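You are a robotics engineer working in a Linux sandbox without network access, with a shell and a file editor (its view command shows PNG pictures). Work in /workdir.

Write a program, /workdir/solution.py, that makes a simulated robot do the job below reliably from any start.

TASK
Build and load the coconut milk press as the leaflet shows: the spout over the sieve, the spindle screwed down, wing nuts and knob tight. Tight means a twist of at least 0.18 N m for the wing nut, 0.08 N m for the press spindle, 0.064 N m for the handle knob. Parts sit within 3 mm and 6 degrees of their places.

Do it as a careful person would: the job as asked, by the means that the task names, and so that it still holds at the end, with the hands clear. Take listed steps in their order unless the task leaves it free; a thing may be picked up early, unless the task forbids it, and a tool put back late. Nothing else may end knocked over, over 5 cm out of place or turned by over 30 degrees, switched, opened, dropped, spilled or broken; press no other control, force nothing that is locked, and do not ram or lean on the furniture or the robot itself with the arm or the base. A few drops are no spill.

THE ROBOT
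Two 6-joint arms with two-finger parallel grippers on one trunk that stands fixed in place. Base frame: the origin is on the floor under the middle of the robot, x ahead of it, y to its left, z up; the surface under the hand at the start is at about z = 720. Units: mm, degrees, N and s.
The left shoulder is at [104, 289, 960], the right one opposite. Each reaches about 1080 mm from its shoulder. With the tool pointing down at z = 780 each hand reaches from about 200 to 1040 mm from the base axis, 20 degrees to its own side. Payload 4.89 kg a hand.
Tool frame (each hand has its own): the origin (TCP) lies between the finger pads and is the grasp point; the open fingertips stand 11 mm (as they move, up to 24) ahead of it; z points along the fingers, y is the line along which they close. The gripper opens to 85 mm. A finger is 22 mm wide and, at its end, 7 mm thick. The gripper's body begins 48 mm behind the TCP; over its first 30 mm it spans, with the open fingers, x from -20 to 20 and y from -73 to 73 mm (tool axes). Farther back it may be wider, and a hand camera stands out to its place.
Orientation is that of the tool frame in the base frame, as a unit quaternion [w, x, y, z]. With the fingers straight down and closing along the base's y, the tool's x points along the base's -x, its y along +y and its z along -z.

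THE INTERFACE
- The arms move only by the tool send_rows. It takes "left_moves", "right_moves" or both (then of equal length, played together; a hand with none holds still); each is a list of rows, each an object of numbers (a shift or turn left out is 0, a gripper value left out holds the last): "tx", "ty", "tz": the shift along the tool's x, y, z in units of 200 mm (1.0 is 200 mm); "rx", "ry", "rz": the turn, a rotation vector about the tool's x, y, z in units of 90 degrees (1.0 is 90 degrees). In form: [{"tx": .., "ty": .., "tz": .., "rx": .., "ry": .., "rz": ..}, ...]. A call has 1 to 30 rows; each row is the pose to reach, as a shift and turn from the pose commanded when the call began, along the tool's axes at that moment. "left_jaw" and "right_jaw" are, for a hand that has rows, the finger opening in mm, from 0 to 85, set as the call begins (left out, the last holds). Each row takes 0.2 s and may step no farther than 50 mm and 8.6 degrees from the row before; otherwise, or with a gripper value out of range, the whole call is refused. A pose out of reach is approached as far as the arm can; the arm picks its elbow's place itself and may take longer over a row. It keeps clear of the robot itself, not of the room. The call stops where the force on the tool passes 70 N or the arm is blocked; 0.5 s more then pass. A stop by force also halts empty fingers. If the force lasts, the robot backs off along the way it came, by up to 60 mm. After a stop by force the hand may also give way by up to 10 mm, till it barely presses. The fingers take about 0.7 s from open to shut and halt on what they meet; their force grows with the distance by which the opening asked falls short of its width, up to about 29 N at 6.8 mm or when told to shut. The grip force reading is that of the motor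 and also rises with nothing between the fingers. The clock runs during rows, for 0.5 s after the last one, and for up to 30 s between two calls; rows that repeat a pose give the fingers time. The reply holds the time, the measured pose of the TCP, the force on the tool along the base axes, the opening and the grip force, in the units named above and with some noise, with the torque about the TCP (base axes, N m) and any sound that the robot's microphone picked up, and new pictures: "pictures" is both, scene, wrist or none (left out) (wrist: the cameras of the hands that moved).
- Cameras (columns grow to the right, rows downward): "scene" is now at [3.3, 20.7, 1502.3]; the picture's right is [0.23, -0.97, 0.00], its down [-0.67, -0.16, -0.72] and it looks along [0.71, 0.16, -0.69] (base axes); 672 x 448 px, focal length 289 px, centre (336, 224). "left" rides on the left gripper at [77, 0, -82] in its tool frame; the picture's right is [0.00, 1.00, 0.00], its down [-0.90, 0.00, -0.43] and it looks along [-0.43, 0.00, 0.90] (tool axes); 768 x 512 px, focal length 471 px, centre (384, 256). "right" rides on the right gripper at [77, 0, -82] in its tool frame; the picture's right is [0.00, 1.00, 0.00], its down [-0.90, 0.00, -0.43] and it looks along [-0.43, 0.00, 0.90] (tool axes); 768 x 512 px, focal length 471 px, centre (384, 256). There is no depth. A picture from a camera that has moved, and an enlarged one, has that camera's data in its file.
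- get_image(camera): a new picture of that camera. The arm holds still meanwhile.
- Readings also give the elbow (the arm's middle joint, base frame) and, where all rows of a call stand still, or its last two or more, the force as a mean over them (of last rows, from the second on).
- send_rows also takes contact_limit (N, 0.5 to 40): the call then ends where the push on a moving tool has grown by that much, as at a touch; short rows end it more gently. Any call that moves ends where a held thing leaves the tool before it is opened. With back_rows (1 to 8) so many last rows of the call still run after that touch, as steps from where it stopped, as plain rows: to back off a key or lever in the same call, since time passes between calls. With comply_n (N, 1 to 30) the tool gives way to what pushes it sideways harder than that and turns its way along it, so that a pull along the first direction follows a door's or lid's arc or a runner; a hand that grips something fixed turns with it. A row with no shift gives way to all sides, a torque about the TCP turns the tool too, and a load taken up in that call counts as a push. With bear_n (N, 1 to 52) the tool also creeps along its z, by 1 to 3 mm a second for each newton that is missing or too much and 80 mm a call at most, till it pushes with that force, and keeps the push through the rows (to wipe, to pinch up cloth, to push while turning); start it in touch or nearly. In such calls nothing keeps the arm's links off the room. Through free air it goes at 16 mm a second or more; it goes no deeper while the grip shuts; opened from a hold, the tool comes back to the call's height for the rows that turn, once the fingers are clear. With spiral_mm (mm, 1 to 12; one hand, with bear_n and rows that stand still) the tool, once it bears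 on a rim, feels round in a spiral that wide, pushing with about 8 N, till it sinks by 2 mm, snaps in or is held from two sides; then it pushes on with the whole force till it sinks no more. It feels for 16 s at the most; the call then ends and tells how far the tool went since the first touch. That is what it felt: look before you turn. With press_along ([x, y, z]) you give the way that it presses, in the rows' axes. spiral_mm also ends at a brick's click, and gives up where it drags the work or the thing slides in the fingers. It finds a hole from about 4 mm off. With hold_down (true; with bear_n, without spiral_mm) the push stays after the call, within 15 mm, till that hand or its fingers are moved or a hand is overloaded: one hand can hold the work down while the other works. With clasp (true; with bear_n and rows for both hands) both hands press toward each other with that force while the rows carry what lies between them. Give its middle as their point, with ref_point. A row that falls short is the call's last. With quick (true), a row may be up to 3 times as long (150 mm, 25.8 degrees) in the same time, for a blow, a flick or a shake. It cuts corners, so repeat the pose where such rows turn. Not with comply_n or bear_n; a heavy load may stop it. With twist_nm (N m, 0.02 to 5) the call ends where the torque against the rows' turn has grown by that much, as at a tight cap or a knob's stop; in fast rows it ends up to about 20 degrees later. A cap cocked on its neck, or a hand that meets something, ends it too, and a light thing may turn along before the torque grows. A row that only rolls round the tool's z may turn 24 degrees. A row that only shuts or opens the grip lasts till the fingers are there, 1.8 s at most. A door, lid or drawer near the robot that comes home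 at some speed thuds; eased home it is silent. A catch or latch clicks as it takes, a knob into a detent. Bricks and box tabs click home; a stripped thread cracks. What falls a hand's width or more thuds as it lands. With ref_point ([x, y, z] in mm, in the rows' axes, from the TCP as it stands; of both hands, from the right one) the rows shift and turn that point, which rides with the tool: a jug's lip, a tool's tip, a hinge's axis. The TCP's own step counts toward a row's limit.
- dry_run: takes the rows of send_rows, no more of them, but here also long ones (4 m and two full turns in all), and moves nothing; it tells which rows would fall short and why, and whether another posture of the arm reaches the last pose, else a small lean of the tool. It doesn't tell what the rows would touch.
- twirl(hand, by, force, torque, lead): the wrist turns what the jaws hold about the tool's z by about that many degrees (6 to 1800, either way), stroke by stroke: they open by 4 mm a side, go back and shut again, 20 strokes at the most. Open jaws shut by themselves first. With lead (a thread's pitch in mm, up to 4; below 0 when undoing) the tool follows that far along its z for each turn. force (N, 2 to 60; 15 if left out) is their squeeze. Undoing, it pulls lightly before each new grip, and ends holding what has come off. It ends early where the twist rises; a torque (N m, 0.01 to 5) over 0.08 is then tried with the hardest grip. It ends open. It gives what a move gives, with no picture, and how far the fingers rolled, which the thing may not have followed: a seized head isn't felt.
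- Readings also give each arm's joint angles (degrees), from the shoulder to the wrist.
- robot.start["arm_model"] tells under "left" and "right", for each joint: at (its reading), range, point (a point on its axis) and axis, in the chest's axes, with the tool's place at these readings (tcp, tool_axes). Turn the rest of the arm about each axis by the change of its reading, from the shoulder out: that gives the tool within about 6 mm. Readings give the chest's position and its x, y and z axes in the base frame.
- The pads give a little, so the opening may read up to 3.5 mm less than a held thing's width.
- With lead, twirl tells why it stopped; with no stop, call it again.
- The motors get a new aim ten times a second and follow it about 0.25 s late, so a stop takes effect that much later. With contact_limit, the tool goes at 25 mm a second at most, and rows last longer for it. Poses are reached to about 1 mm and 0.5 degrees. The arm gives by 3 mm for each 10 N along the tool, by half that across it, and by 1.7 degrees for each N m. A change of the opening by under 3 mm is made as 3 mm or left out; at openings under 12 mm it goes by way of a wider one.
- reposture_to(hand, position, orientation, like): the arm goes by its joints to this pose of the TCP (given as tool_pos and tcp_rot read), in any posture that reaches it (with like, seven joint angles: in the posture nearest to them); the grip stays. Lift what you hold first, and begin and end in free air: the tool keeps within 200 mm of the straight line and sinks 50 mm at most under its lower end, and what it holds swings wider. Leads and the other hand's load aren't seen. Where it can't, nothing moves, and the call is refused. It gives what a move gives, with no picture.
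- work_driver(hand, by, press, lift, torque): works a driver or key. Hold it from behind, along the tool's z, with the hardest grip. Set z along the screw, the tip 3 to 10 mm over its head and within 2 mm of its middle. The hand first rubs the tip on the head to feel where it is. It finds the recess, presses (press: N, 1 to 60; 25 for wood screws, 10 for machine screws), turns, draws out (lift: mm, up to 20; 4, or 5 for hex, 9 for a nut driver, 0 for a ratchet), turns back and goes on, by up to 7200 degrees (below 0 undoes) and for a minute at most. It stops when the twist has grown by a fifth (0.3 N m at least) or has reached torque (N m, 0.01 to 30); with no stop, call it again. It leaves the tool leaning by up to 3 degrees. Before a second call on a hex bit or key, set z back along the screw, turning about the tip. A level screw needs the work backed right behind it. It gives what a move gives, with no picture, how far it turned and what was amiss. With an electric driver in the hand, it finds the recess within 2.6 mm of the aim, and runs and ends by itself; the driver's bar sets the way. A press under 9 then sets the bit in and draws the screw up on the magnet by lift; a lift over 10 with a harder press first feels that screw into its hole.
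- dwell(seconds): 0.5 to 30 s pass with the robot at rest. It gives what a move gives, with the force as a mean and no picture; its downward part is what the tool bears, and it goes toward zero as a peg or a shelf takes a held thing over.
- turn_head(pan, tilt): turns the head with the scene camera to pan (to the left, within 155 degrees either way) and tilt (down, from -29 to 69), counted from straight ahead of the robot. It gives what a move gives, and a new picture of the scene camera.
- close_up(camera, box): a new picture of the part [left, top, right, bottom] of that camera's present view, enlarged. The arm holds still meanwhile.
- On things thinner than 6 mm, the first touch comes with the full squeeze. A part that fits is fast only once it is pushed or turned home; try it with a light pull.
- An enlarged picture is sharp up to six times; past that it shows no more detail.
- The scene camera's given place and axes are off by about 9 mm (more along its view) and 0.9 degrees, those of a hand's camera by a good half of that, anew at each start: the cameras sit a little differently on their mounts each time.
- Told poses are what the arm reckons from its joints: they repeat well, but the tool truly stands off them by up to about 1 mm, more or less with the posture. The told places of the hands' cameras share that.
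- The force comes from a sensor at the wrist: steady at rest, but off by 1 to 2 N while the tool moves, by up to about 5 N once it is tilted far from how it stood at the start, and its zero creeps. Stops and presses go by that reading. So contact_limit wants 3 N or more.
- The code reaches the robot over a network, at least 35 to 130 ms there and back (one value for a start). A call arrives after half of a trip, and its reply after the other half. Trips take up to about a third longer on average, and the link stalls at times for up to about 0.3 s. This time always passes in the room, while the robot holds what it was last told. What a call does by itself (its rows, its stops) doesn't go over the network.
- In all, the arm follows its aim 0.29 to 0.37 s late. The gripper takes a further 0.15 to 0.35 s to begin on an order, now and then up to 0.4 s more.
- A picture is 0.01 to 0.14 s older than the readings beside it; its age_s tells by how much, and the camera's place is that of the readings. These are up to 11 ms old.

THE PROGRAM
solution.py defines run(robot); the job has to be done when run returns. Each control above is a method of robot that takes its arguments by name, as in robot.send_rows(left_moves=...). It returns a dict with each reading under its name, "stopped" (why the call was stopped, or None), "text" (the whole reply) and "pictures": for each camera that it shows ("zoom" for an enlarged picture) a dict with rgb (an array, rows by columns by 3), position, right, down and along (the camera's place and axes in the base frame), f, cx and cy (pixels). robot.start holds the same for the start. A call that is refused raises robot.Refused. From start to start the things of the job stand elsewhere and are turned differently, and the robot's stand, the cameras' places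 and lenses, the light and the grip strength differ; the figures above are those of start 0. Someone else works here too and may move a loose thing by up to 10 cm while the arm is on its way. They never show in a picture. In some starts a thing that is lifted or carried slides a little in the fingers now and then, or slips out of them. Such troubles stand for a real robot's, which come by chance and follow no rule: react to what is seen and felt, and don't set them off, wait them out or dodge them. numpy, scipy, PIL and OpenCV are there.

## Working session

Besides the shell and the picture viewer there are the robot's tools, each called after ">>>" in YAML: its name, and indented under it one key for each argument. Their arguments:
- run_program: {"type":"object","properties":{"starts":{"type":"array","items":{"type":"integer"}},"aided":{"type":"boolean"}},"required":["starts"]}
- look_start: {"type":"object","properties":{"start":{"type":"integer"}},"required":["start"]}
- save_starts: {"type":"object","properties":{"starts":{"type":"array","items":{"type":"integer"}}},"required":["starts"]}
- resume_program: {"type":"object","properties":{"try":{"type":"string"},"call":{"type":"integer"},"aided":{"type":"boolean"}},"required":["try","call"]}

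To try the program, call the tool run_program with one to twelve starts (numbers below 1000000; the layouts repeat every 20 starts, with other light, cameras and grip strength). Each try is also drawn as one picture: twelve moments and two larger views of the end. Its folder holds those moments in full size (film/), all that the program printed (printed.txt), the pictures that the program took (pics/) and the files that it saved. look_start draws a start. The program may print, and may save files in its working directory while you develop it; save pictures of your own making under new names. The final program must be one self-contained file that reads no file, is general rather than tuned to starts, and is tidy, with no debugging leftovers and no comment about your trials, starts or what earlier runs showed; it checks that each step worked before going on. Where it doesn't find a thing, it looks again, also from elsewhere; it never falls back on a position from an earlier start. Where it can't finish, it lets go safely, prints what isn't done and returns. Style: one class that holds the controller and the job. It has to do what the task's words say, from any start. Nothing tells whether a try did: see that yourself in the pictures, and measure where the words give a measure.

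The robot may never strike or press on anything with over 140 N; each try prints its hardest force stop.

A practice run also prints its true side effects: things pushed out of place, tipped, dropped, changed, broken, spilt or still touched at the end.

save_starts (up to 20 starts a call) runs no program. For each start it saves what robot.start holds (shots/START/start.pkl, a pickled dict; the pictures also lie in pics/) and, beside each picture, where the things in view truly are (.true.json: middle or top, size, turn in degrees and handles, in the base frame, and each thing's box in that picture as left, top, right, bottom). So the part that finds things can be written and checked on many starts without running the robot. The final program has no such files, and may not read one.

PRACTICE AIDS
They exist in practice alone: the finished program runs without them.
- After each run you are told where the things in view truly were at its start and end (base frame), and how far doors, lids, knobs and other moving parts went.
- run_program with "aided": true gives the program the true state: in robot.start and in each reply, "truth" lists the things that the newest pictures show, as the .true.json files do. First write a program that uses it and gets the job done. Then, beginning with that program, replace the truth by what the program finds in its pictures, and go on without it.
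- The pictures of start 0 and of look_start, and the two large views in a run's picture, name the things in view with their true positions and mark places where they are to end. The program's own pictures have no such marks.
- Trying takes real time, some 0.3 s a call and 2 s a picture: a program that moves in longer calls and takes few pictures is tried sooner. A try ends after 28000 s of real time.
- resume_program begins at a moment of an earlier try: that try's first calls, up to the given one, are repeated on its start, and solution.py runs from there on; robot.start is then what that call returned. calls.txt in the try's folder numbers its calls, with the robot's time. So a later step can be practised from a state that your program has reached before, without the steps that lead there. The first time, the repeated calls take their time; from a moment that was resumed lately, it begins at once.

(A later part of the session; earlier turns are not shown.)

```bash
            self.travel(arm, viewpoint(arm, raised(self.place_of(step), step.part.height), 170, 0))
            self.check(arm, step, self.place_of, step.part.period / 2)

    def clear_hands(self):
        """Puts down what the hands hold and takes them up and away from the work."""
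        for arm in self.arms.values():
            if arm.held:
                self.set_down(arm, arm.held.source)
            if not arm.parked:
                self.lift(arm, 40)

    def prepare(self):
        for arm in self.arms.values():
            self.park(arm)
        self.find_trays()
        self.find_stand(self.arms['right'])
        for name in ('right', 'left'):
            self.calibrate_camera(self.arms[name])
            self.survey(self.arms[name], self.trays[name])

    def run(self):
        try:
            self.prepare()
            for step in STEPS:
                for attempts_left in range(4, -1, -1):
                    try:
                        self.do(step)
                        break
                    except RuntimeError as setback:
                        print(f'{step.name}: {setback}')
                        if not attempts_left:
                            raise
                        self.clear_hands()
                self.done.append(step.name)
        except RuntimeError as setback:
            print(f'Gave up: {setback}')
            self.clear_hands()
        for arm in self.arms.values():
            self.park(arm)
        missing = [step.name for step in STEPS if step.name not in self.done]
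        print('Not done: ' + ', '.join(missing) if missing else 'The press is built and loaded.')


def run(robot):
    PressBuilder(robot).run()
E
python3 - <<'E'
s=open('/workdir/dev/src/e.py').read()
s=s.replace("            poses[0][2, 3] += 0.0\n","")
s=s.replace("if step.part in (PAN, BEAM) else 0.0","if step.part is PAN else 0.0")
open('/workdir/dev/src/e.py','w').write(s)
s=open('/workdir/dev/src/c.py').read()
s=s.replace("    first, values = poses[0], np.zeros(9)\n","    first, values = level(*poses[0][:2, 3], TABLE, yaw_of(poses[0])), np.zeros(9)\n")
open('/workdir/dev/src/c.py','w').write(s)
E
cat > t_plan.py <<'E'
import time,pickle,sys,glob,json
exec(''.join(open(f'/workdir/dev/src/{k}.py').read() for k in 'abcde'))
NM={'catch beaker':BEAKER,'milk sieve':SIEVE,'drip pan':PAN,'strainer dish':DISH,'press cylinder':CYLINDER,'coconut bundle':BUNDLE,'wooden plunger':PLUNGER,'cross beam':BEAM,'turning handle':HANDLE,'wing nut':NUT,'press spindle':SPINDLE,'handle knob':KNOB}
def truth(s):
    T={}
    for f in glob.glob(f'/workdir/shots/{s}/pics/*.true.json'):
        t=json.load(open(f)); t=t['things'] if isinstance(t,dict) else t
        for x in t: T[x['name'],tuple(x['centre']) if x['name']=='wing nut' else 0]=x
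    f=glob.glob(f'/workdir/runs/02[23]_start{s+20}/log.pkl')
    if f:
        for e in pickle.load(open(f[0],'rb')):
            for x in e['truth']: T.setdefault((x['name'],tuple(x['centre']) if x['name']=='wing nut' else 0),x)
    return list(T.values())
def tp(t):
    P=level(*t['centre'][:2],724 if t['foot_top_z'][0]>722 else 720,t['yaw'])
    return P@level(0,{'drip pan':17,'press stand':40}.get(t['name'],0))
def world(s):
    B=PressBuilder(Record(start=pickle.load(open(f'/workdir/shots/{s}/start.pkl','rb'))))
    for t in truth(s):
        if t['name']=='press stand': B.stand=tp(t)
        elif 'tray' in t['name'] and 'teal' in t['name']: B.trays['left' if 'press' in t['name'] else 'right']=level(*t['centre'][:2],720,t['yaw'])
        elif t['name'] in NM: B.loose.append(Record(part=NM[t['name']],pose=tp(t)))
        if t['name']=='press spindle': B.holder=tp(t)
    if 'right' not in B.trays: B.trays['right']=level(*B.holder[:2,3],720,yaw_of(B.holder))@level(85,5)
    return B
if __name__=='__main__':
  for s in [int(a) for a in sys.argv[1:]] or range(20):
    B=world(s); out=[]; t0=time.time()
    for st in STEPS:
        part=st.part; th=[t for t in B.loose if t.part is part]
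        turns=[level(yaw=y) for y in range(0,360,60 if part is HANDLE else 15 if part is NUT else part.period or 15)]
        txt=st.name.split()[-1][:4]+':'
        if th:
            th=th[0]; places=[B.seat_of(st)@t for t in turns]
            for arm in (B.arms[part.hand],B.other(B.arms[part.hand])):
                pl=plan_carry(arm,part,part.grip,th.pose,places,B.obstacles(th))
                if pl: break
            if pl:
                h=pl[0]; txt+=('' if arm.name==part.hand else arm.name[0].upper())+'%d'%round(-np.degrees(np.arcsin(h[2,0])))+('o' if part is BEAM and abs(h[0,3])>30 else '')
            else:
                sp=B.free_spots(part,th.pose,th) if part.high_grip else []
                pl=sp and plan_carry(B.arms[part.hand],part,part.high_grip,th.pose,sp,B.obstacles(th))
                txt+='shift%d'%apart(sp[pl[1]],th.pose) if pl else 'NONE'
            B.forget(th)
        th=B.built[st.name]=Record(part=part,pose=st.place.copy())
        if part.thread:
            pl=plan_turning([B.arms['right'],B.arms['left']],part,B.stand@st.place,B.obstacles(th))
            txt+='/NONE' if pl is None else '/%s%s%s'%(pl.arm.name[0],'s%d'%round(tilt_of(pl.axis)) if tilt_of(pl.axis)>.5 else '','' if pl.upright else 'c%d_%d'%(round(180-tilt_of(pl.hold)),pl.first-pl.last))
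        out.append(txt)
    print(s,' '.join(out),'%.0fs'%(time.time()-t0),flush=True)
E
python3 t_plan.py
```

```text
0 beak:0 siev:NONE pan:0 dish:0 cyli:0 bund:0 plun:6 beam:0o nut:shift43/l nut:0/r spin:6/l hand:-12 knob:-24/l 9s
1 beak:0 siev:NONE pan:0 dish:0 cyli:0 bund:0 plun:0 beam:0 nut:0/r nut:-18/r spin:0/r hand:0 knob:0/r 9s
2 beak:0 siev:NONE pan:0 dish:0 cyli:0 bund:0 plun:-18 beam:shift200 nut:-36/l nut:shift31/l spin:-18/l hand:18 knob:-24/l 9s
3 beak:0 siev:NONE pan:0 dish:0 cyli:0 bund:0 plun:0 beam:0 nut:0/r nut:0/r spin:0/r hand:0 knob:0/r 9s
4 beak:-6 siev:NONE pan:0 dish:0 cyli:0 bund:0 plun:0 beam:0 nut:0/r nut:36/r spin:0/r hand:NONE knob:0/r 7s
5 beak:0 siev:NONE pan:0 dish:0 cyli:0 bund:0 plun:-12 beam:-6o nut:-24/ls6 nut:0/r spin:-12/l hand:NONE knob:-18/l 12s
6 beak:0 siev:NONE pan:0 dish:0 cyli:0 bund:0 plun:0 beam:0 nut:shift139/r nut:0/r spin:0/r hand:12 knob:0/r 8s
7 beak:0 siev:NONE pan:0 dish:0 cyli:0 bund:0 plun:0 beam:0 nut:0/r nut:shift35/r spin:0/r hand:0 knob:-24/r 10s
8 beak:0 siev:NONE pan:6 dish:12 cyli:-12 bund:-12 plun:6 beam:0o nut:-18/ls3 nut:0/r spin:6/rs3 hand:6 knob:6/rc18_145 9s
9 beak:0 siev:NONE pan:0 dish:12 cyli:-12 bund:-12 plun:-12 beam:-18 nut:-18/l nut:-30/rs3 spin:-12/rc18_125 hand:12 knob:-18/rc18_115 13s
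10 beak:0 siev:NONE pan:0 dish:0 cyli:0 bund:0 plun:0 beam:0 nut:0/r nut:-18/l spin:6/r hand:-6 knob:-6/l 7s
11 beak:0 siev:NONE pan:0 dish:0 cyli:0 bund:0 plun:0 beam:0 nut:-42/r nut:0/r spin:0/r hand:0 knob:0/r 11s
12 beak:0 siev:NONE pan:12 dish:-18 cyli:-18 bund:-18 plun:-12 beam:-12o nut:shift38/ls9 nut:shift35/rs3 spin:-18/rc26_120 hand:-24 knob:-18/rc26_115 12s
13 beak:0 siev:NONE pan:0 dish:0 cyli:0 bund:0 plun:0 beam:0 nut:0/r nut:0/r spin:0/r hand:0 knob:0/r 12s
14 beak:0 siev:NONE pan:0 dish:6 cyli:6 bund:6 plun:0 beam:0o nut:0/r nut:-24/r spin:0/r hand:0 knob:0/r 9s
15 beak:0 siev:NONE pan:0 dish:0 cyli:0 bund:0 plun:0 beam:0 nut:6/r nut:-24/r spin:0/r hand:0 knob:0/r 13s
16 beak:0 siev:NONE pan:6 dish:-12 cyli:-12 bund:-12 plun:0 beam:0o nut:-36/ls3 nut:0/r spin:6/rs3 hand:6 knob:-18/rs3 10s
17 beak:18 siev:NONE pan:0 dish:0 cyli:0 bund:0 plun:0 beam:0 nut:0/r nut:-12/l spin:0/r hand:0 knob:0/r 10s
18 beak:24 siev:NONE pan:-6 dish:-6 cyli:6 bund:6 plun:-18 beam:-36 nut:-12/rs9 nut:-36/l spin:-18/ls3 hand:NONE knob:-24/lc18_155 11s
19 beak:0 siev:NONE pan:0 dish:0 cyli:0 bund:0 plun:0 beam:0 nut:0/r nut:0/r spin:0/r hand:0 knob:-24/r 11s
```

```bash
cd /workdir; ls; ls dev dev/src; wc -l dev/src/*.py; cat dev/src/a.py dev/src/b.py
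```

```text
dev
last.sh
pics
runs
shots
solution.py
start0
tl.py
v
dev:
ba1.pkl
ba1.py
ba2.py
ba3.pkl
ba3.py
base.py
cal.pkl
data.py
geo.py
h.py
h2.py
kin.py
lay.py
m3.py
mont.py
old
p1.py
p2.py
p3.py
pm.py
reach.py
src
t_cal.py
t_col.py
t_cons.py
t_det.py
t_plan.py
t_prof.py
t_top.py
t_tray.py
vis.py

dev/src:
a.py
b.py
c.py
d.py
e.py
   83 dev/src/a.py
  224 dev/src/b.py
  201 dev/src/c.py
  127 dev/src/d.py
  529 dev/src/e.py
 1164 total
"""Builds and loads the coconut milk press.

Every part is found by fitting a model of its edges to pictures of the hand cameras, measured again in
the fingers, set down under a force limit and checked in a further picture. Threads are turned until
the wrist feels the twist asked for. Units: mm, degrees, N; poses are 4 x 4 matrices in the base frame,
and a point of a picture is the complex number column + row * 1j.
"""
import itertools
from types import SimpleNamespace as Record

import cv2
import numpy as np
from numpy.linalg import inv, norm
from scipy.optimize import least_squares
from scipy.spatial import cKDTree
from scipy.spatial.transform import Rotation

TABLE = 720.0
TRAY_FLOOR = 4.0
UP = np.array([0.0, 0.0, 1.0])
BOTH = (-1, 1)
SIDES = {'left': 1, 'right': -1}


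# ---------------------------------------------------------------------------------------------- poses

def unit(vector):
    return vector / norm(vector)


def wrap(angle, period=360.0):
    return (angle + period / 2) % period - period / 2


def sine(angle):
    return np.sin(np.radians(angle))


def frame(position=(0, 0, 0), turn=(0, 0, 0)):
    """The pose with this position and rotation vector."""
    pose = np.eye(4)
    pose[:3, :3] = Rotation.from_rotvec(turn, degrees=True).as_matrix()
    pose[:3, 3] = position
    return pose


def level(x=0.0, y=0.0, z=0.0, yaw=0.0):
    return frame((x, y, z), (0, 0, yaw))


def raised(pose, height):
    return level(z=height) @ pose


def turn_of(pose):
    return Rotation.from_matrix(pose[:3, :3]).as_rotvec(degrees=True)


def yaw_of(pose):
    return np.degrees(np.arctan2(-pose[0, 1], pose[1, 1]))


def tilt_of(pose):
    return np.degrees(np.arccos(np.clip(pose[2, 2], -1, 1)))


def apart(one, other):
    """The level distance between two poses."""
    return norm(one[:2, 3] - other[:2, 3])


def carry(pose, points):
    return points @ pose[:3, :3].T + pose[:3, 3]


def lattice(*axes):
    return np.array(np.meshgrid(*axes, indexing='ij'), float).reshape(len(axes), -1).T


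def ticks(half_range, step):
    return np.arange(-(half_range // step), half_range // step + 1) * step


# --------------------------------------------------------------------------------------------- shapes
# Edges are rows of point, tangent and the side from which they show. Solids are upright prisms with a
# rounded rectangle as their outline: rows of x, y, yaw, two half lengths, radius, wall, bottom, top.

def ring(radius, z, x=0.0, y=0.0, shows='top'):
    """A level circle that shows from the top, or only on its near or far side."""
    count = int(np.clip(4 * radius, 20, 90))
    angles = (np.arange(count) + 0.5) * 2 * np.pi / count
    outward = np.c_[np.cos(angles), np.sin(angles), np.zeros(count)]
    facing = {'top': 0 * outward + UP, 'near': outward, 'far': -outward}[shows]
    return np.c_[outward * radius + (x, y, z), np.cross(UP, outward), facing]


def line(start, end, facing=UP):
    start, end = np.array(start, float), np.array(end, float)
    count = int(np.clip(norm(end - start) / 1.3, 5, 35))
    shares = (np.arange(count)[:, None] + 0.5) / count
    return np.c_[start + shares * (end - start), np.tile(np.r_[unit(end - start), facing], (count, 1))]


def rectangle(a, b, z, corner=0.0):
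    return np.vstack([line((corner - a, s * b, z), (a - corner, s * b, z)) for s in BOTH]
                     + [line((s * a, corner - b, z), (s * a, b - corner, z)) for s in BOTH])


def hexagon(across_flats, z, shows='top'):
    flat = line((across_flats / 2, -0.29 * across_flats, z), (across_flats / 2, 0.29 * across_flats, z),
                UP if shows == 'top' else (1, 0, 0))
    return np.vstack([edges_at(flat, level(yaw=yaw)) for yaw in range(0, 360, 60)])


def edges_at(edges, pose):
    return np.c_[carry(pose, edges[:, :3]), edges[:, 3:6] @ pose[:3, :3].T, edges[:, 6:] @ pose[:3, :3].T]


def solid(radius, top, a=0.0, b=0.0, x=0.0, y=0.0, wall=1e4, bottom=0.0):
    return np.array([[x, y, 0.0, a, b, radius, wall, bottom, top]])


def solids_at(solids, pose):
    moved = solids.copy()
    moved[:, :2] = carry(pose, solids[:, :3] * (1, 1, 0))[:, :2]
    moved[:, 2] += yaw_of(pose)
    moved[:, 7:] += pose[2, 3]
    return moved


def outside(points, solids):
    """How far each point lies outside the outline of each solid, seen from above."""
    x, y, yaw, a, b, radius = solids.T[:6]
    local = (points[..., :1] - x + 1j * (points[..., 1:2] - y)) * np.exp(-1j * np.radians(yaw))
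    dx, dy = abs(local.real) - a, abs(local.imag) - b
    return np.hypot(dx.clip(0), dy.clip(0)) + np.maximum(dx, dy).clip(None, 0) - radius


def needed_rise(points, solids, beside, above):
    """How far the points have to rise to pass beside or above all solids by these margins."""
    points = points[points[:, 2] < solids[:, 8].max() + above]
    distance = outside(points, solids)
    close = np.maximum(distance, -solids[:, 6] - distance) < beside
    return np.max(solids[:, 8] + above - points[:, 2:], where=close, initial=0.0)


def in_sight(edges, solids, eye):
    """The edges that no solid hides from the eye."""
    shown = np.ones(len(edges), bool)
    points = edges[:, :3]
    for one in solids:
        wall, bottom, top = one[6:]
        heights = np.linspace(np.maximum(points[:, 2], bottom), top, 12)
        rays = points + (eye - points) * ((heights - points[:, 2]) / (eye[2] - points[:, 2]))[..., None]
        distance = outside(rays, one[None])[..., 0]
        shown &= (points[:, 2] > top - 3) | (distance.min(0) > -1) | (distance.max(0) < 1 - wall)
    return edges[shown]


def tip_reach(opening):
    """How far the fingertips stand ahead of the TCP."""
    return np.interp(opening, (0, 12, 25, 40, 56, 70, 85), (24.2, 24.5, 23.9, 22.7, 20.0, 16.6, 11.0))


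def block(*bounds):
    return lattice(*(np.linspace(low, high, int((high - low) / 8) + 2) for low, high in bounds))


def finger_points(opening, side):
    tip, pad = tip_reach(opening), opening / 2
    return np.vstack([block((-11, 11), (pad, pad + 7), (tip - 5.5, tip)),
                      block((-11, 11), (pad, pad + 14), (tip - 39, tip - 5.5)),
                      block((-20, 20), (pad + 8, 63 + opening / 8.5), (-90, -15))]) * (1, side, 1)


def hand_points(opening):
    """Points all over the gripper and its camera, in the tool's frame."""
    return np.vstack([finger_points(opening, side) for side in BOTH]
                     + [block((-20, 20), (-45, 45), (-56, -48)), block((-54, 98), (-16, 16), (-98, -83)),
                        block((-38, 38), (-38, 38), (-110, -102)), block((-38, 38), (-38, 38), (-165, -160))])


def grip(width, tips, squeeze=0.0, yaws=range(0, 360, 15), spots=((0, 0),)):
    """A way to hold a part: the height of the fingertips over its foot, the headings that the hand may
    have, and where it may stand, across and along its closing line, from the part's axis."""
    opening = min(width + 11, 85)
    return Record(width=width, tips=tips, squeeze=squeeze, open=opening,
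                  stances=[level(yaw=yaw) @ level(*spot) for spot in spots for yaw in yaws],
                  points=np.vstack([hand_points(opening)] + [finger_points(width, side) for side in BOTH]))


def holding(way, lean):
    """The tool's pose over a stance of a grip, leaning about its closing line."""
    height = way.tips + 11 * abs(sine(lean)) + 4 * sine(90 - lean)
    return frame((0, 0, height), (0, 180 - lean, 0)) @ level(z=4 - tip_reach(way.width))


def shape(rings, solids, tint, probe, lines=(), period=0, **more):
    """A kind of thing. Its rings are round about its axis; its tint shows on the probe, a circle given as
    radius and height; it looks the same after a turn by period, which is 0 for a round thing."""
    edges, solids = np.vstack([*rings, *lines]), np.vstack(solids)
    hull = np.vstack([edges[:, :3], edges[:, :3] * (1, 1, 0)])
    return Record(**{**dict(rings=np.vstack(rings), edges=edges, solids=solids, hull=hull, tint=tint,
                            probe=ring(*probe)[:, :3], period=period, height=solids[:, 8].max(),
                            support=0.45, count=1, entry=0.0, fall=0.0, high_grip=None, thread=None), **more})


def thread(pitch, twist, snug):
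    """A thread of six turns. The running down ends at the twist snug, the tightening at twist (N m)."""
    return Record(pitch=pitch, turns=6, twist=twist, snug=snug)


# Tints: bounds of log(red / green), log(blue / green) and brightness.
TEAL = ((-2.0, -0.25), (-0.3, 0.25), (20, 256))
WHITE = ((-0.25, 0.15), (-0.25, 0.2), (70, 256))
STEEL = ((-0.4, 0.15), (-0.25, 0.3), (35, 256))
ORANGE = ((0.1, 1.2), (-2.0, -0.08), (60, 256))
BLUE = ((-1.8, -0.1), (0.1, 1.2), (40, 256))
BROWN = ((0.03, 0.8), (-1.0, 0.08), (15, 256))
RED = ((0.12, 2.5), (-0.4, 0.3), (20, 256))
BRASS = ((-0.1, 0.7), (-2.5, 0.03), (25, 256))
BLACK = ((-0.35, 0.25), (-0.25, 0.35), (0, 80))

POSTS = (-88.0, 88.0)
STAND = shape(
    rings=[ring(58.2, 61.6), ring(54.7, 61.6)],
    lines=[ring(27.8, 16.8, y=-96), ring(24.2, 16.8, y=-96), rectangle(115, 60, 55.7)]
    + [ring(radius, z, x=x) for x in POSTS for radius, z in ((7.1, 164.9), (3.0, 194.9))],
    solids=[solid(0, 58, 115, 60), solid(0, 14, 115, 40, y=-100), solid(58, 62, wall=3),
            solid(27.5, 17, y=-96, wall=3)]
    + [solid(radius, top, x=x) for x in POSTS for radius, top in ((7, 165), (4, 195))],
    tint=BROWN, probe=(40, 58), period=360, support=0.5)
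TRAY = Record(edges=rectangle(137.3, 149.8, 9.5, corner=25), solids=solid(12, 12, 125.5, 138, wall=5))
HOLDER = solid(16, 22)

# entry: how far a part slides into its place; fall: how far over its place it may be let go, where the
# fingers can't follow it in; high_grip: a way to shift it where the proper grip is blocked.
BEAKER = shape(
    rings=[ring(27.6, 36), ring(24.15, 36), ring(22.2, 0, shows='near')], solids=[solid(27.6, 36, wall=3.4)],
    tint=WHITE, probe=(25.9, 36), hand='left', grip=grip(54, 18, squeeze=49), entry=3)
SIEVE = shape(
    rings=[ring(29.1, 21), ring(19.35, 21), ring(29.1, 14.2, shows='near')], solids=[solid(29, 21, wall=9.7)],
    tint=ORANGE, probe=(24, 21), hand='left', grip=grip(57.6, 11, squeeze=52), entry=14)
PAN = shape(
    rings=[ring(52.1, 26.1), ring(48.8, 26.1)],
    lines=[line((s * 3.8, -56, 6.1), (s * 3.8, -84, 6.1)) for s in BOTH] + [line((-3, -86.5, 6), (3, -86.5, 6))]
    + [edges_at(rectangle(3.7, 3, 14), level(yaw=yaw) @ level(45)) for yaw in range(45, 360, 90)],
    solids=[solid(52.1, 26, wall=3.3), solid(4, 10, b=15, y=-68, bottom=2)],
    tint=STEEL, probe=(50.5, 26), period=360, support=0.4, hand='left', entry=4,
    grip=grip(4, 9, yaws=[s * yaw for s in BOTH for yaw in (22, 68, 90, 112, 158)], spots=((0, 50.5), (0, -50.5))))
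DISH = shape(
    rings=[ring(40.6, 18.8), ring(38.4, 18.8), ring(40.3, 0, shows='near')], solids=[solid(40.6, 19, wall=2.2)],
    tint=BLUE, probe=(39.5, 19), hand='left', grip=grip(80.8, 12.5, squeeze=74), entry=22, fall=18)
CYLINDER = shape(
    rings=[ring(36.2, 66), ring(33, 66), ring(36.2, 0, shows='near')], solids=[solid(36.2, 66, wall=3.2)],
    tint=STEEL, probe=(34.6, 66), hand='left', grip=grip(72, 44, squeeze=65), entry=17)
BUNDLE = shape(
    rings=[ring(27.65, 25.1, shows='far'), ring(27.8, 4.8, shows='near'), ring(6.3, 36.5)],
    solids=[solid(28, 36)], tint=WHITE, probe=(14, 33), support=0.3,
    hand='left', grip=grip(55.6, 16, squeeze=52), entry=66, fall=62)
PLUNGER = shape(
    rings=[ring(32.2, 7.4), ring(10.7, 39.3), ring(31.8, 0, shows='near')], solids=[solid(32, 8), solid(11, 40)],
    tint=BROWN, probe=(24, 7.5), hand='right', grip=grip(22, 28, squeeze=15), entry=30, fall=10)
BEAM = shape(
    rings=[ring(6.55, 15.4)], lines=[rectangle(104.9, 14.9, 15.3)] + [ring(4.7, 15.3, x=x) for x in POSTS],
    solids=[solid(0, 16, 105, 15)], tint=RED, probe=(11, 16), period=180, hand='right', entry=30,
    grip=grip(30, 2.5, yaws=(0, 180), spots=((0, 0), (-50, 0), (50, 0))), high_grip=grip(30, 10, yaws=(0, 180)))
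NUT = shape(
    rings=[ring(8.55, 9.6), ring(4.2, 9.6)],
    lines=[line((s * x0, t * 1.85, z0), (s * x1, t * 1.85, z1)) for s in BOTH for t in BOTH
           for x0, z0, x1, z1 in ((6.5, 11, 10.5, 19), (11.5, 20.4, 17, 20.4))],
    solids=[solid(8.5, 10), solid(2, 21, a=17, bottom=4)], tint=STEEL, probe=(6.4, 10), period=180, count=2,
    hand='right', entry=6.5, thread=thread(1.25, twist=0.3, snug=0.1),
    grip=grip(16.7, 2, yaws=(0, 180)), high_grip=grip(4, 11.5, yaws=(0, 180)))
SPINDLE = shape(
    rings=[ring(13.6, 58.8), ring(13.6, 45, shows='near'), ring(2, 80.8)],
    lines=[hexagon(13, 68.3), hexagon(10.5, 69.8), hexagon(13, 58.8, shows='near')],
    solids=[solid(13.6, 59, bottom=45), solid(7.4, 70), solid(3, 81)], tint=BRASS, probe=(10.8, 59), period=60,
    support=0.35, hand='right', grip=grip(26.8, 46), entry=27.5, thread=thread(1.75, twist=0.15, snug=0.08))
HANDLE = shape(
    rings=[ring(14.05, 10.4)],
    lines=[hexagon(13.4, 10.4)] + [line((s * 57.6, -4, 8.9), (s * 57.6, 4, 8.9)) for s in BOTH]
    + [line((s * 16, t * 5.7, 8.9), (s * 56, t * 5.7, 8.9)) for s in BOTH for t in BOTH],
    solids=[solid(14, 11), solid(6, 10, a=52)], tint=RED, probe=(11, 11), period=180, hand='right', entry=22,
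    grip=grip(28.2, 2, yaws=(0, 180)), high_grip=grip(28.2, 6.5, yaws=(0, 180)))
KNOB = shape(
    rings=[ring(12.5, 14.3), ring(12.5, 0, shows='near')], solids=[solid(13, 18)], tint=BLACK, probe=(9, 16),
    support=0.35, hand='right', entry=5, thread=thread(1.0, twist=0.12, snug=0.08),
    grip=grip(25.4, 2), high_grip=grip(25.4, 9))

# The leaflet's steps: the part, its place in the stand's frame, and the step that it is centred on.
STEPS = [Record(name=name, part=part, place=level(*place), base=base) for name, part, place, base in (
    ('catch beaker', BEAKER, (0, -96, 14), None),
    ('milk sieve', SIEVE, (0, -96, 36), 'catch beaker'),
    ('drip pan', PAN, (0, 0, 58), None),
    ('strainer dish', DISH, (0, 0, 62), 'drip pan'),
    ('press cylinder', CYLINDER, (0, 0, 67), 'strainer dish'),
    ('coconut bundle', BUNDLE, (0, 0, 67), 'press cylinder'),
    ('plunger', PLUNGER, (0, 0, 103), 'press cylinder'),
    ('cross beam', BEAM, (0, 0, 165), None),
    ('first wing nut', NUT, (POSTS[0], 0, 181), None),
    ('second wing nut', NUT, (POSTS[1], 0, 181), None),
    ('press spindle', SPINDLE, (0, 0, 143.3), 'cross beam'),
    ('turning handle', HANDLE, (0, 0, 202.8), 'press spindle'),
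    ('handle knob', KNOB, (0, 0, 214), 'press spindle'))]
```

```bash
cd /workdir; cat dev/src/c.py dev/src/d.py
```

```text
# --------------------------------------------------------------------------------------------- vision

def camera_of(shot, mount=np.eye(4)):
    """The camera of a picture; mount is the correction of its told pose."""
    told = np.eye(4)
    told[:3] = np.c_[shot['right'], shot['down'], shot['along'], shot['position']]
    told = frame(told[:3, 3], turn_of(told))
    return Record(told=told, pose=told @ mount, f=shot['f'], centre=shot['cx'] + 1j * shot['cy'],
                  free=np.ones(shot['rgb'].shape[:2], np.uint8))


def develop(shot, mount=np.eye(4)):
    """A picture with its camera and the places and directions of the edges in it."""
    picture = camera_of(shot, mount)
    picture.rgb = cv2.GaussianBlur(shot['rgb'].astype(np.float32), (0, 0), 1.0)
    tensor = ((cv2.Sobel(picture.rgb, -1, 1, 0) + 1j * cv2.Sobel(picture.rgb, -1, 0, 1)) ** 2).sum(2)
    strength, normal = np.sqrt(abs(tensor)).astype(np.float32), np.exp(0.5j * np.angle(tensor))
    rows, columns = np.indices(strength.shape)
    pixel = columns + 1j * rows
    ahead, behind = (cv2.remap(strength, at.real.astype(np.float32), at.imag.astype(np.float32), cv2.INTER_LINEAR)
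                     for at in (pixel + normal, pixel - normal))
    grain = max(np.median(strength), 1.0)
    crest = (strength > ahead) & (strength > behind) & (strength > 2.5 * grain)
    strength, ahead, behind, picture.normals = strength[crest], ahead[crest], behind[crest], normal[crest]
    summit = (ahead - behind) / (2 * (2 * strength - ahead - behind))
    picture.spots = pixel[crest] + (0.5 + 0.5j) + picture.normals * summit
    picture.weights = strength ** 2 / (strength ** 2 + (4 * grain) ** 2)
    picture.tree = cKDTree(np.c_[picture.spots.real, picture.spots.imag])
    picture.field = np.zeros((*crest.shape, 1), np.complex64)
    picture.field[crest, 0] = picture.weights * picture.normals ** 2
    return picture


def project(picture, points, pose=None):
    pose = picture.pose if pose is None else pose
    seen = (points - pose[:3, 3]) @ pose[:3, :3]
    return picture.centre + picture.f * (seen[..., 0] + 1j * seen[..., 1]) / np.maximum(seen[..., 2], 10.0)


def pixels_per_mm(picture, point):
    return picture.f / max((point - picture.pose[:3, 3]) @ picture.pose[:3, 2], 50.0)


def sample(image, pixels):
    """The values of an image at these points, and whether each point lies within it."""
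    rows, columns = image.shape[:2]
    inside = (abs(pixels.real - columns / 2) < columns / 2 - 3) & (abs(pixels.imag - rows / 2) < rows / 2 - 3)
    pixels = np.where(inside, pixels, 0)
    return image[pixels.imag.astype(int), pixels.real.astype(int)], inside


def blank_out(picture, points):
    """Marks the part of a picture that a body with these points covers."""
    pixels = project(picture, points)
    cv2.fillConvexPoly(picture.free, cv2.convexHull(np.c_[pixels.real, pixels.imag].astype(np.int32)), 0)


def has_tint(colours, tint):
    red, green, blue = np.moveaxis(np.log(colours + 5), -1, 0)
    values = red - green, blue - green, colours.max(-1)
    return np.all([(low < value) & (value < high) for value, (low, high) in zip(values, tint)], axis=0)


def trace(picture, edges, shifts=np.zeros(3)):
    """Where the edges lie in a picture, their normals there, which of them show, and which face the camera."""
    points = edges[:, :3] + shifts[..., None, :]
    pixels = project(picture, points)
    normals = 1j * (project(picture, points + 0.1 * edges[:, 3:6]) - pixels)
    free, inside = sample(picture.free, pixels)
    facing = ((picture.pose[:3, 3] - points) * edges[:, 6:]).sum(-1) > 0
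    return pixels, normals / np.maximum(abs(normals), 1e-9), facing & inside & (free > 0), facing


def agreement(picture, edges, pose, turns, shifts, step):
    """How well the picture's edges agree with the model, to within step, for each turn and each shift."""
    blur = max(0.6 * step * pixels_per_mm(picture, pose[:3, 3]), 1.0)
    field = cv2.GaussianBlur(picture.field.view(np.float32), (0, 0), blur).view(np.complex64)[..., 0] * 2.5 * blur
    edges, scores = edges[::1 + len(edges) // 120], []
    for turn in turns:
        turned = edges_at(edges, pose @ frame(turn=turn))
        for some in np.array_split(shifts @ pose[:3, :3].T, 1 + len(shifts) // 4000):
            pixels, normals, shown, facing = trace(picture, turned, some)
            along = (sample(field, pixels)[0] * normals.conj() ** 2).real.clip(-0.3, 1)
            scores.append(np.where(shown, along, 0.2 * facing).sum(-1) / (facing.sum(-1) + 1))
    return np.concatenate(scores).reshape(len(turns), -1)


def home_in(picture, edges, pose, shift, turn):
    """The best pose within these shifts along, and turns about, the axes of the given one."""
    lever = np.radians(np.percentile(norm(edges[:, :2], axis=1), 90))
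    ranges = np.r_[shift, np.multiply(turn, lever)]
    step = max(np.max(shift) / 8, 1.5)
    while True:
        shifts, turns = (lattice(*(ticks(half, step) for half in three)) for three in (ranges[:3], ranges[3:]))
        scores = agreement(picture, edges, pose, turns / lever, shifts, step)
        best_turn, best_shift = np.unravel_index(scores.argmax(), scores.shape)
        pose = pose @ frame(shifts[best_shift], turns[best_turn] / lever)
        if step * pixels_per_mm(picture, pose[:3, 3]) < 4:
            return pose
        ranges, step = np.minimum(ranges, step), step / 2


def match(picture, edges, pose, reach):
    """Pairs each point of the model with a like edge of the picture within reach (in pixels)."""
    pixels, normals, shown, facing = trace(picture, edges_at(edges, pose))
    distance, near = picture.tree.query(np.c_[pixels.real, pixels.imag], k=12)
    crosswise = normals.conj()[:, None]
    across = ((picture.spots[near] - pixels[:, None]) * crosswise).real
    alike = (abs((picture.normals[near] * crosswise).real) > 0.9) & (distance < reach + 1) & shown[:, None]
    merit = alike * picture.weights[near] * (1 - (across / reach) ** 2).clip(0)
    paired = merit.any(1)
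    best = near[np.arange(len(near)), merit.argmax(1)][paired]
    return Record(picture=picture, points=edges[paired, :3], normals=normals[paired], spots=picture.spots[best],
                  weights=picture.weights[best], support=merit.max(1).sum() / max(shown.sum(), facing.sum() / 2 + 1))


def misfit(pairs, pose, camera=None):
    pixels = project(pairs.picture, carry(pose, pairs.points), camera)
    return pairs.weights * ((pixels - pairs.spots) * pairs.normals.conj()).real


def solve(residuals, values):
    return least_squares(residuals, values, loss='soft_l1', f_scale=0.4, max_nfev=15).x


def fit(picture, edges, guess, spread):
    """The pose near the guess that fits best, and the share of the edges that the picture bears out.
    spread tells how far each of the three shifts and three turns may be off; 0 holds it."""
    spread, values = np.array(spread, float), np.zeros(6)
    fine = max(1.3, 0.25 * pixels_per_mm(picture, guess[:3, 3]))

    def moved(by):
        return guess @ frame(by[:3] * spread[:3], by[3:] * spread[3:])

    for reach in (fine + 3, fine + 1.5, fine + 0.5, fine):
        pairs = match(picture, edges, moved(values), reach)
        values = solve(lambda by: np.r_[misfit(pairs, moved(by)), by], values)
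    return moved(values), match(picture, edges, moved(values), fine).support


def measure(picture, part, expected, shift, turn, axes=None):
    """The pose of a part near the expected one, or None. The ranges hold along the given axes, else
    along the part's own. A part that is near the expected height and tilt is taken to be at them."""
    axes = expected if axes is None else axes
    inner = inv(axes) @ expected
    rough = home_in(picture, edges_at(part.edges, inner), axes, shift, turn) @ inner
    twist = 3 if part.period else 0
    pose, support = fit(picture, part.edges, rough, (2, 2, 2, 1, 1, twist))
    off = inv(expected) @ pose
    if abs(off[2, 3]) < 1.8 and tilt_of(off) < 3:
        flat = expected @ level(off[0, 3], off[1, 3], 0, yaw_of(off))
        sight = inv(flat) @ picture.pose[:, 3]
        flat = flat @ level(*(-off[2, 3] * sight[:2] / (sight[2] - part.height)))
        pose, flat_support = fit(picture, part.edges, flat, (2, 2, 0, 0, 0, twist))
        support = max(support, flat_support)
    return pose if support >= part.support else None


def detect(picture, part, middle, radius, floor_at):
    """The poses of all things of a kind that stand within radius of middle, the surest first."""
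    step = max(norm(part.rings[0, :2]) / 10, 2.5)
    shifts = lattice(ticks(radius, step), ticks(radius, step), [0])
    shifts = shifts[sample(picture.free, project(picture, carry(middle, shifts) + part.probe[0, 2] * UP))[1]]
    scores = agreement(picture, part.rings[::1 + len(part.rings) // 45], middle, [(0, 0, 0)], shifts, step)[0]
    found = []
    for _ in range(30):
        best = scores.argmax()
        if scores[best] < 0.25 or len(found) >= part.count + 3:
            break
        scores[norm(shifts - shifts[best], axis=1) < 12] = 0
        pose = home_in(picture, part.rings, middle @ frame(shifts[best]), (step, step, 0), (0, 0, 0))
        colours, inside = sample(picture.rgb, project(picture, carry(pose, part.probe)))
        if inside.any() and has_tint(np.median(colours[inside], axis=0), part.tint):
            pose[2, 3] = floor_at(pose)
            pose = home_in(picture, part.edges, pose, (3, 3, 0), (0, 0, part.period / 2))
            found.append(fit(picture, part.edges, pose, (2, 2, 0, 0, 0, 3 if part.period else 0)))
    return [pose for pose, support in sorted(found, key=lambda one: -one[1]) if support >= part.support]


def calibrate(pictures, edges, poses):
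    """From pictures of one thing and its pose in each: its true pose and the camera's mount."""
    first, values = level(*poses[0][:2, 3], TABLE, yaw_of(poses[0])), np.zeros(9)
    leeway = np.array([10, 10, 10, 1.2, 1.2, 1.2])

    def unpack(by):
        return first @ level(by[0], by[1], 0, by[2]), frame(by[3:6], by[6:])

    def residuals(by):
        thing, mount = unpack(by)
        return np.concatenate([misfit(one, thing, one.picture.told @ mount) for one in pairs] + [by[3:] / leeway])

    for reach in (2, 2, 3, 2, 1.5, 1.3):
        pairs = [match(picture, edges, pose, reach) for picture, pose in zip(pictures, poses)]
        values = solve(residuals, solve(residuals, values))
        pose, mount = unpack(values)
        poses = [pose] * len(pictures)
        for picture in pictures:
            picture.pose = picture.told @ mount
    return pose, mount, min(one.support for one in pairs)


# ------------------------------------------------------------------------------------------ kinematics

ROLL_LIMIT = 166.0
LEANS = (0, -6, 6, -12, 12, -18, 18, -24, 24, -30, 30, -36, 36, -42)


def describe_arm(name, start):
    """The measures of an arm and the state that is kept for it."""
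    model = start['arm_model'][name]
    points, axes = np.array(model['point']), np.array(model['axis'])
    span = sum(norm(np.cross(points[b] - points[a], axes[1])) for a, b in ((1, 3), (3, 4)))
    return Record(name=name, base=points[0] + start['chest position'], span=span,
                  side=(points[5] - points[0]) @ axes[1], link=abs((points[6] - points[5]) @ axes[5]),
                  hand=abs((model['tcp'] - points[5]) @ axes[6]), camera=camera_of(start['pictures'][name]),
                  home=frame((560, 560 * SIDES[name], 1080), (0, 180, 0)), mount=np.eye(4), held=None, parked=False)


def wrist(arm, position, axis):
    """For a tool at this position and along this axis: the direction of the last link, and by how much
    the arm could still stretch."""
    centre = position - arm.hand * axis - arm.base
    bearing = np.arctan2(centre[1], centre[0]) - np.arcsin(arm.side / np.hypot(*centre[:2]))
    hinge = np.array([-np.sin(bearing), np.cos(bearing), 0])
    link = unit(np.cross(axis, hinge))
    return link, arm.span - norm(np.cross(centre - arm.link * link, hinge))


def posture(arm, pose):
    """The angle of the last joint at a tool pose, and by how much the arm could still stretch."""
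    link, slack = wrist(arm, pose[:3, 3], pose[:3, 2])
    return np.degrees(np.arctan2(link @ pose[:3, 1], -link @ pose[:3, 0])), slack


def tool_pose(arm, position, axis, roll):
    link, _ = wrist(arm, position, axis)
    pose = frame(position)
    pose[:3, :3] = np.c_[-link, np.cross(link, axis), axis]
    return pose @ level(yaw=roll)


def path(arm, start, goal, step):
    """Poses along the straight line to the goal, near enough for rows, with the last joint in its range."""
    rolls = posture(arm, start)[0], posture(arm, goal)[0]
    count = int(norm(goal[:3, 3] - start[:3, 3]) / step) + 1
    while True:
        shares = np.linspace(0, 1, count + 1)
        mixed = start + shares[:, None, None] * (goal - start)
        poses = [tool_pose(arm, pose[:3, 3], unit(pose[:3, 2]), roll)
                 for pose, roll in zip(mixed, np.interp(shares, (0, 1), rolls))]
        turn = max(norm(turn_of(inv(one) @ other)) for one, other in zip(poses, poses[1:]))
        if turn < 8.3:
            return poses[1:]
        count = max(count + 1, int(count * turn / 8.3))


def outward_of(arm, pose):
    return unit((pose[:3, 3] - arm.base) * (1, 1, 0))


def viewpoint(arm, target, distance, roll):
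    """The least leaning tool pose from which the target shows above the fingers in the camera's picture."""
    seen_at = arm.eye[:3, 3] + distance * unit(arm.eye[:3, :3] @ (0, -0.15, 1))
    for lean in range(0, 45, 3):
        axis = outward_of(arm, target) * sine(lean) - UP * sine(90 - lean)
        pose = tool_pose(arm, target[:3, 3] - distance * axis, axis, roll)
        pose[:3, 3] = target[:3, 3] - pose[:3, :3] @ seen_at
        if posture(arm, pose)[1] > 25:
            break
    return pose


def strain(arm, pose, way, solids, fall=0.0):
    """How awkward a tool pose is for a grip; endless where it is blocked or can't be reached from above."""
    roll, slack = posture(arm, pose)
    if abs(roll) > ROLL_LIMIT or min(slack, posture(arm, raised(pose, max(975 - pose[2, 3], 45)))[1]) < 4:
        return np.inf
    points = carry(pose, way.points)
    rise = needed_rise(points, solids, 2.5, 1.5)
    if rise > fall:
        return np.inf
    return abs(roll) / 20 + sum(6 for margin in (6, 12) if needed_rise(points, solids, margin, 1.5) > rise + 2)


def plan_carry(arm, part, way, pose, places, solids):
    """The easiest way to take a part from its pose to one of the places: the tool's pose in the part's
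    frame and the index of the place. None if there is no way."""
    known = {}

    def strain_at(tool, fall):
        key = (tool.round(2) + 0.0).tobytes()
        if key not in known:
            known[key] = strain(arm, tool, way, solids, fall)
        return known[key]

    least, best = np.inf, None
    for lean, stance in itertools.product(LEANS, way.stances):
        hold = stance @ holding(way, lean)
        cost = max(-lean, 1.7 * lean) + (0 if part is PAN else apart(stance, np.eye(4)) / 5)
        cost += strain_at(pose @ hold, 0.0) if cost < least else 0
        for index, place in enumerate(places):
            if cost >= least:
                break
            total = cost + strain_at(place @ hold, part.fall)
            if total < least:
                least, best = total, (hold, index)
    return best


def plan_turning(arms, part, place, solids):
    """The arm that turns a threaded part best, the frame whose z it turns about, the tool's pose in that
    frame, and the first and last heading of a stroke. An arm that is short of reach slants that axis a
    little, or leans the tool and makes shorter strokes. None if there is no way."""
    way = part.grip
    for (slant, lean), arm in itertools.product(((0, 0), (3, 0), (0, 18), (6, 0), (0, 26), (9, 0), (0, 34)), arms):
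        pivot = level(z=way.tips + 4)
        axis = (level(*place[:3, 3]) @ raised(pivot, 26 * sine(slant))
                @ frame(turn=slant * np.cross(outward_of(arm, place), UP)) @ inv(pivot))
        hold = holding(way, lean)
        yaws = posture(arm, axis @ holding(way, 0))[0] + np.arange(160, -161, -5)
        free = [strain(arm, axis @ level(yaw=yaw) @ hold, way, solids) < np.inf for yaw in yaws]
        runs = [[yaw for yaw, _ in run] for good, run in itertools.groupby(zip(yaws, free), lambda one: one[1]) if good]
        run = max(runs, key=len, default=[0])
        if run[0] - run[-1] >= (185 if part is NUT else 100):
            return Record(arm=arm, axis=axis, hold=hold, first=run[0], last=run[-1], upright=lean == 0)
    return None
```

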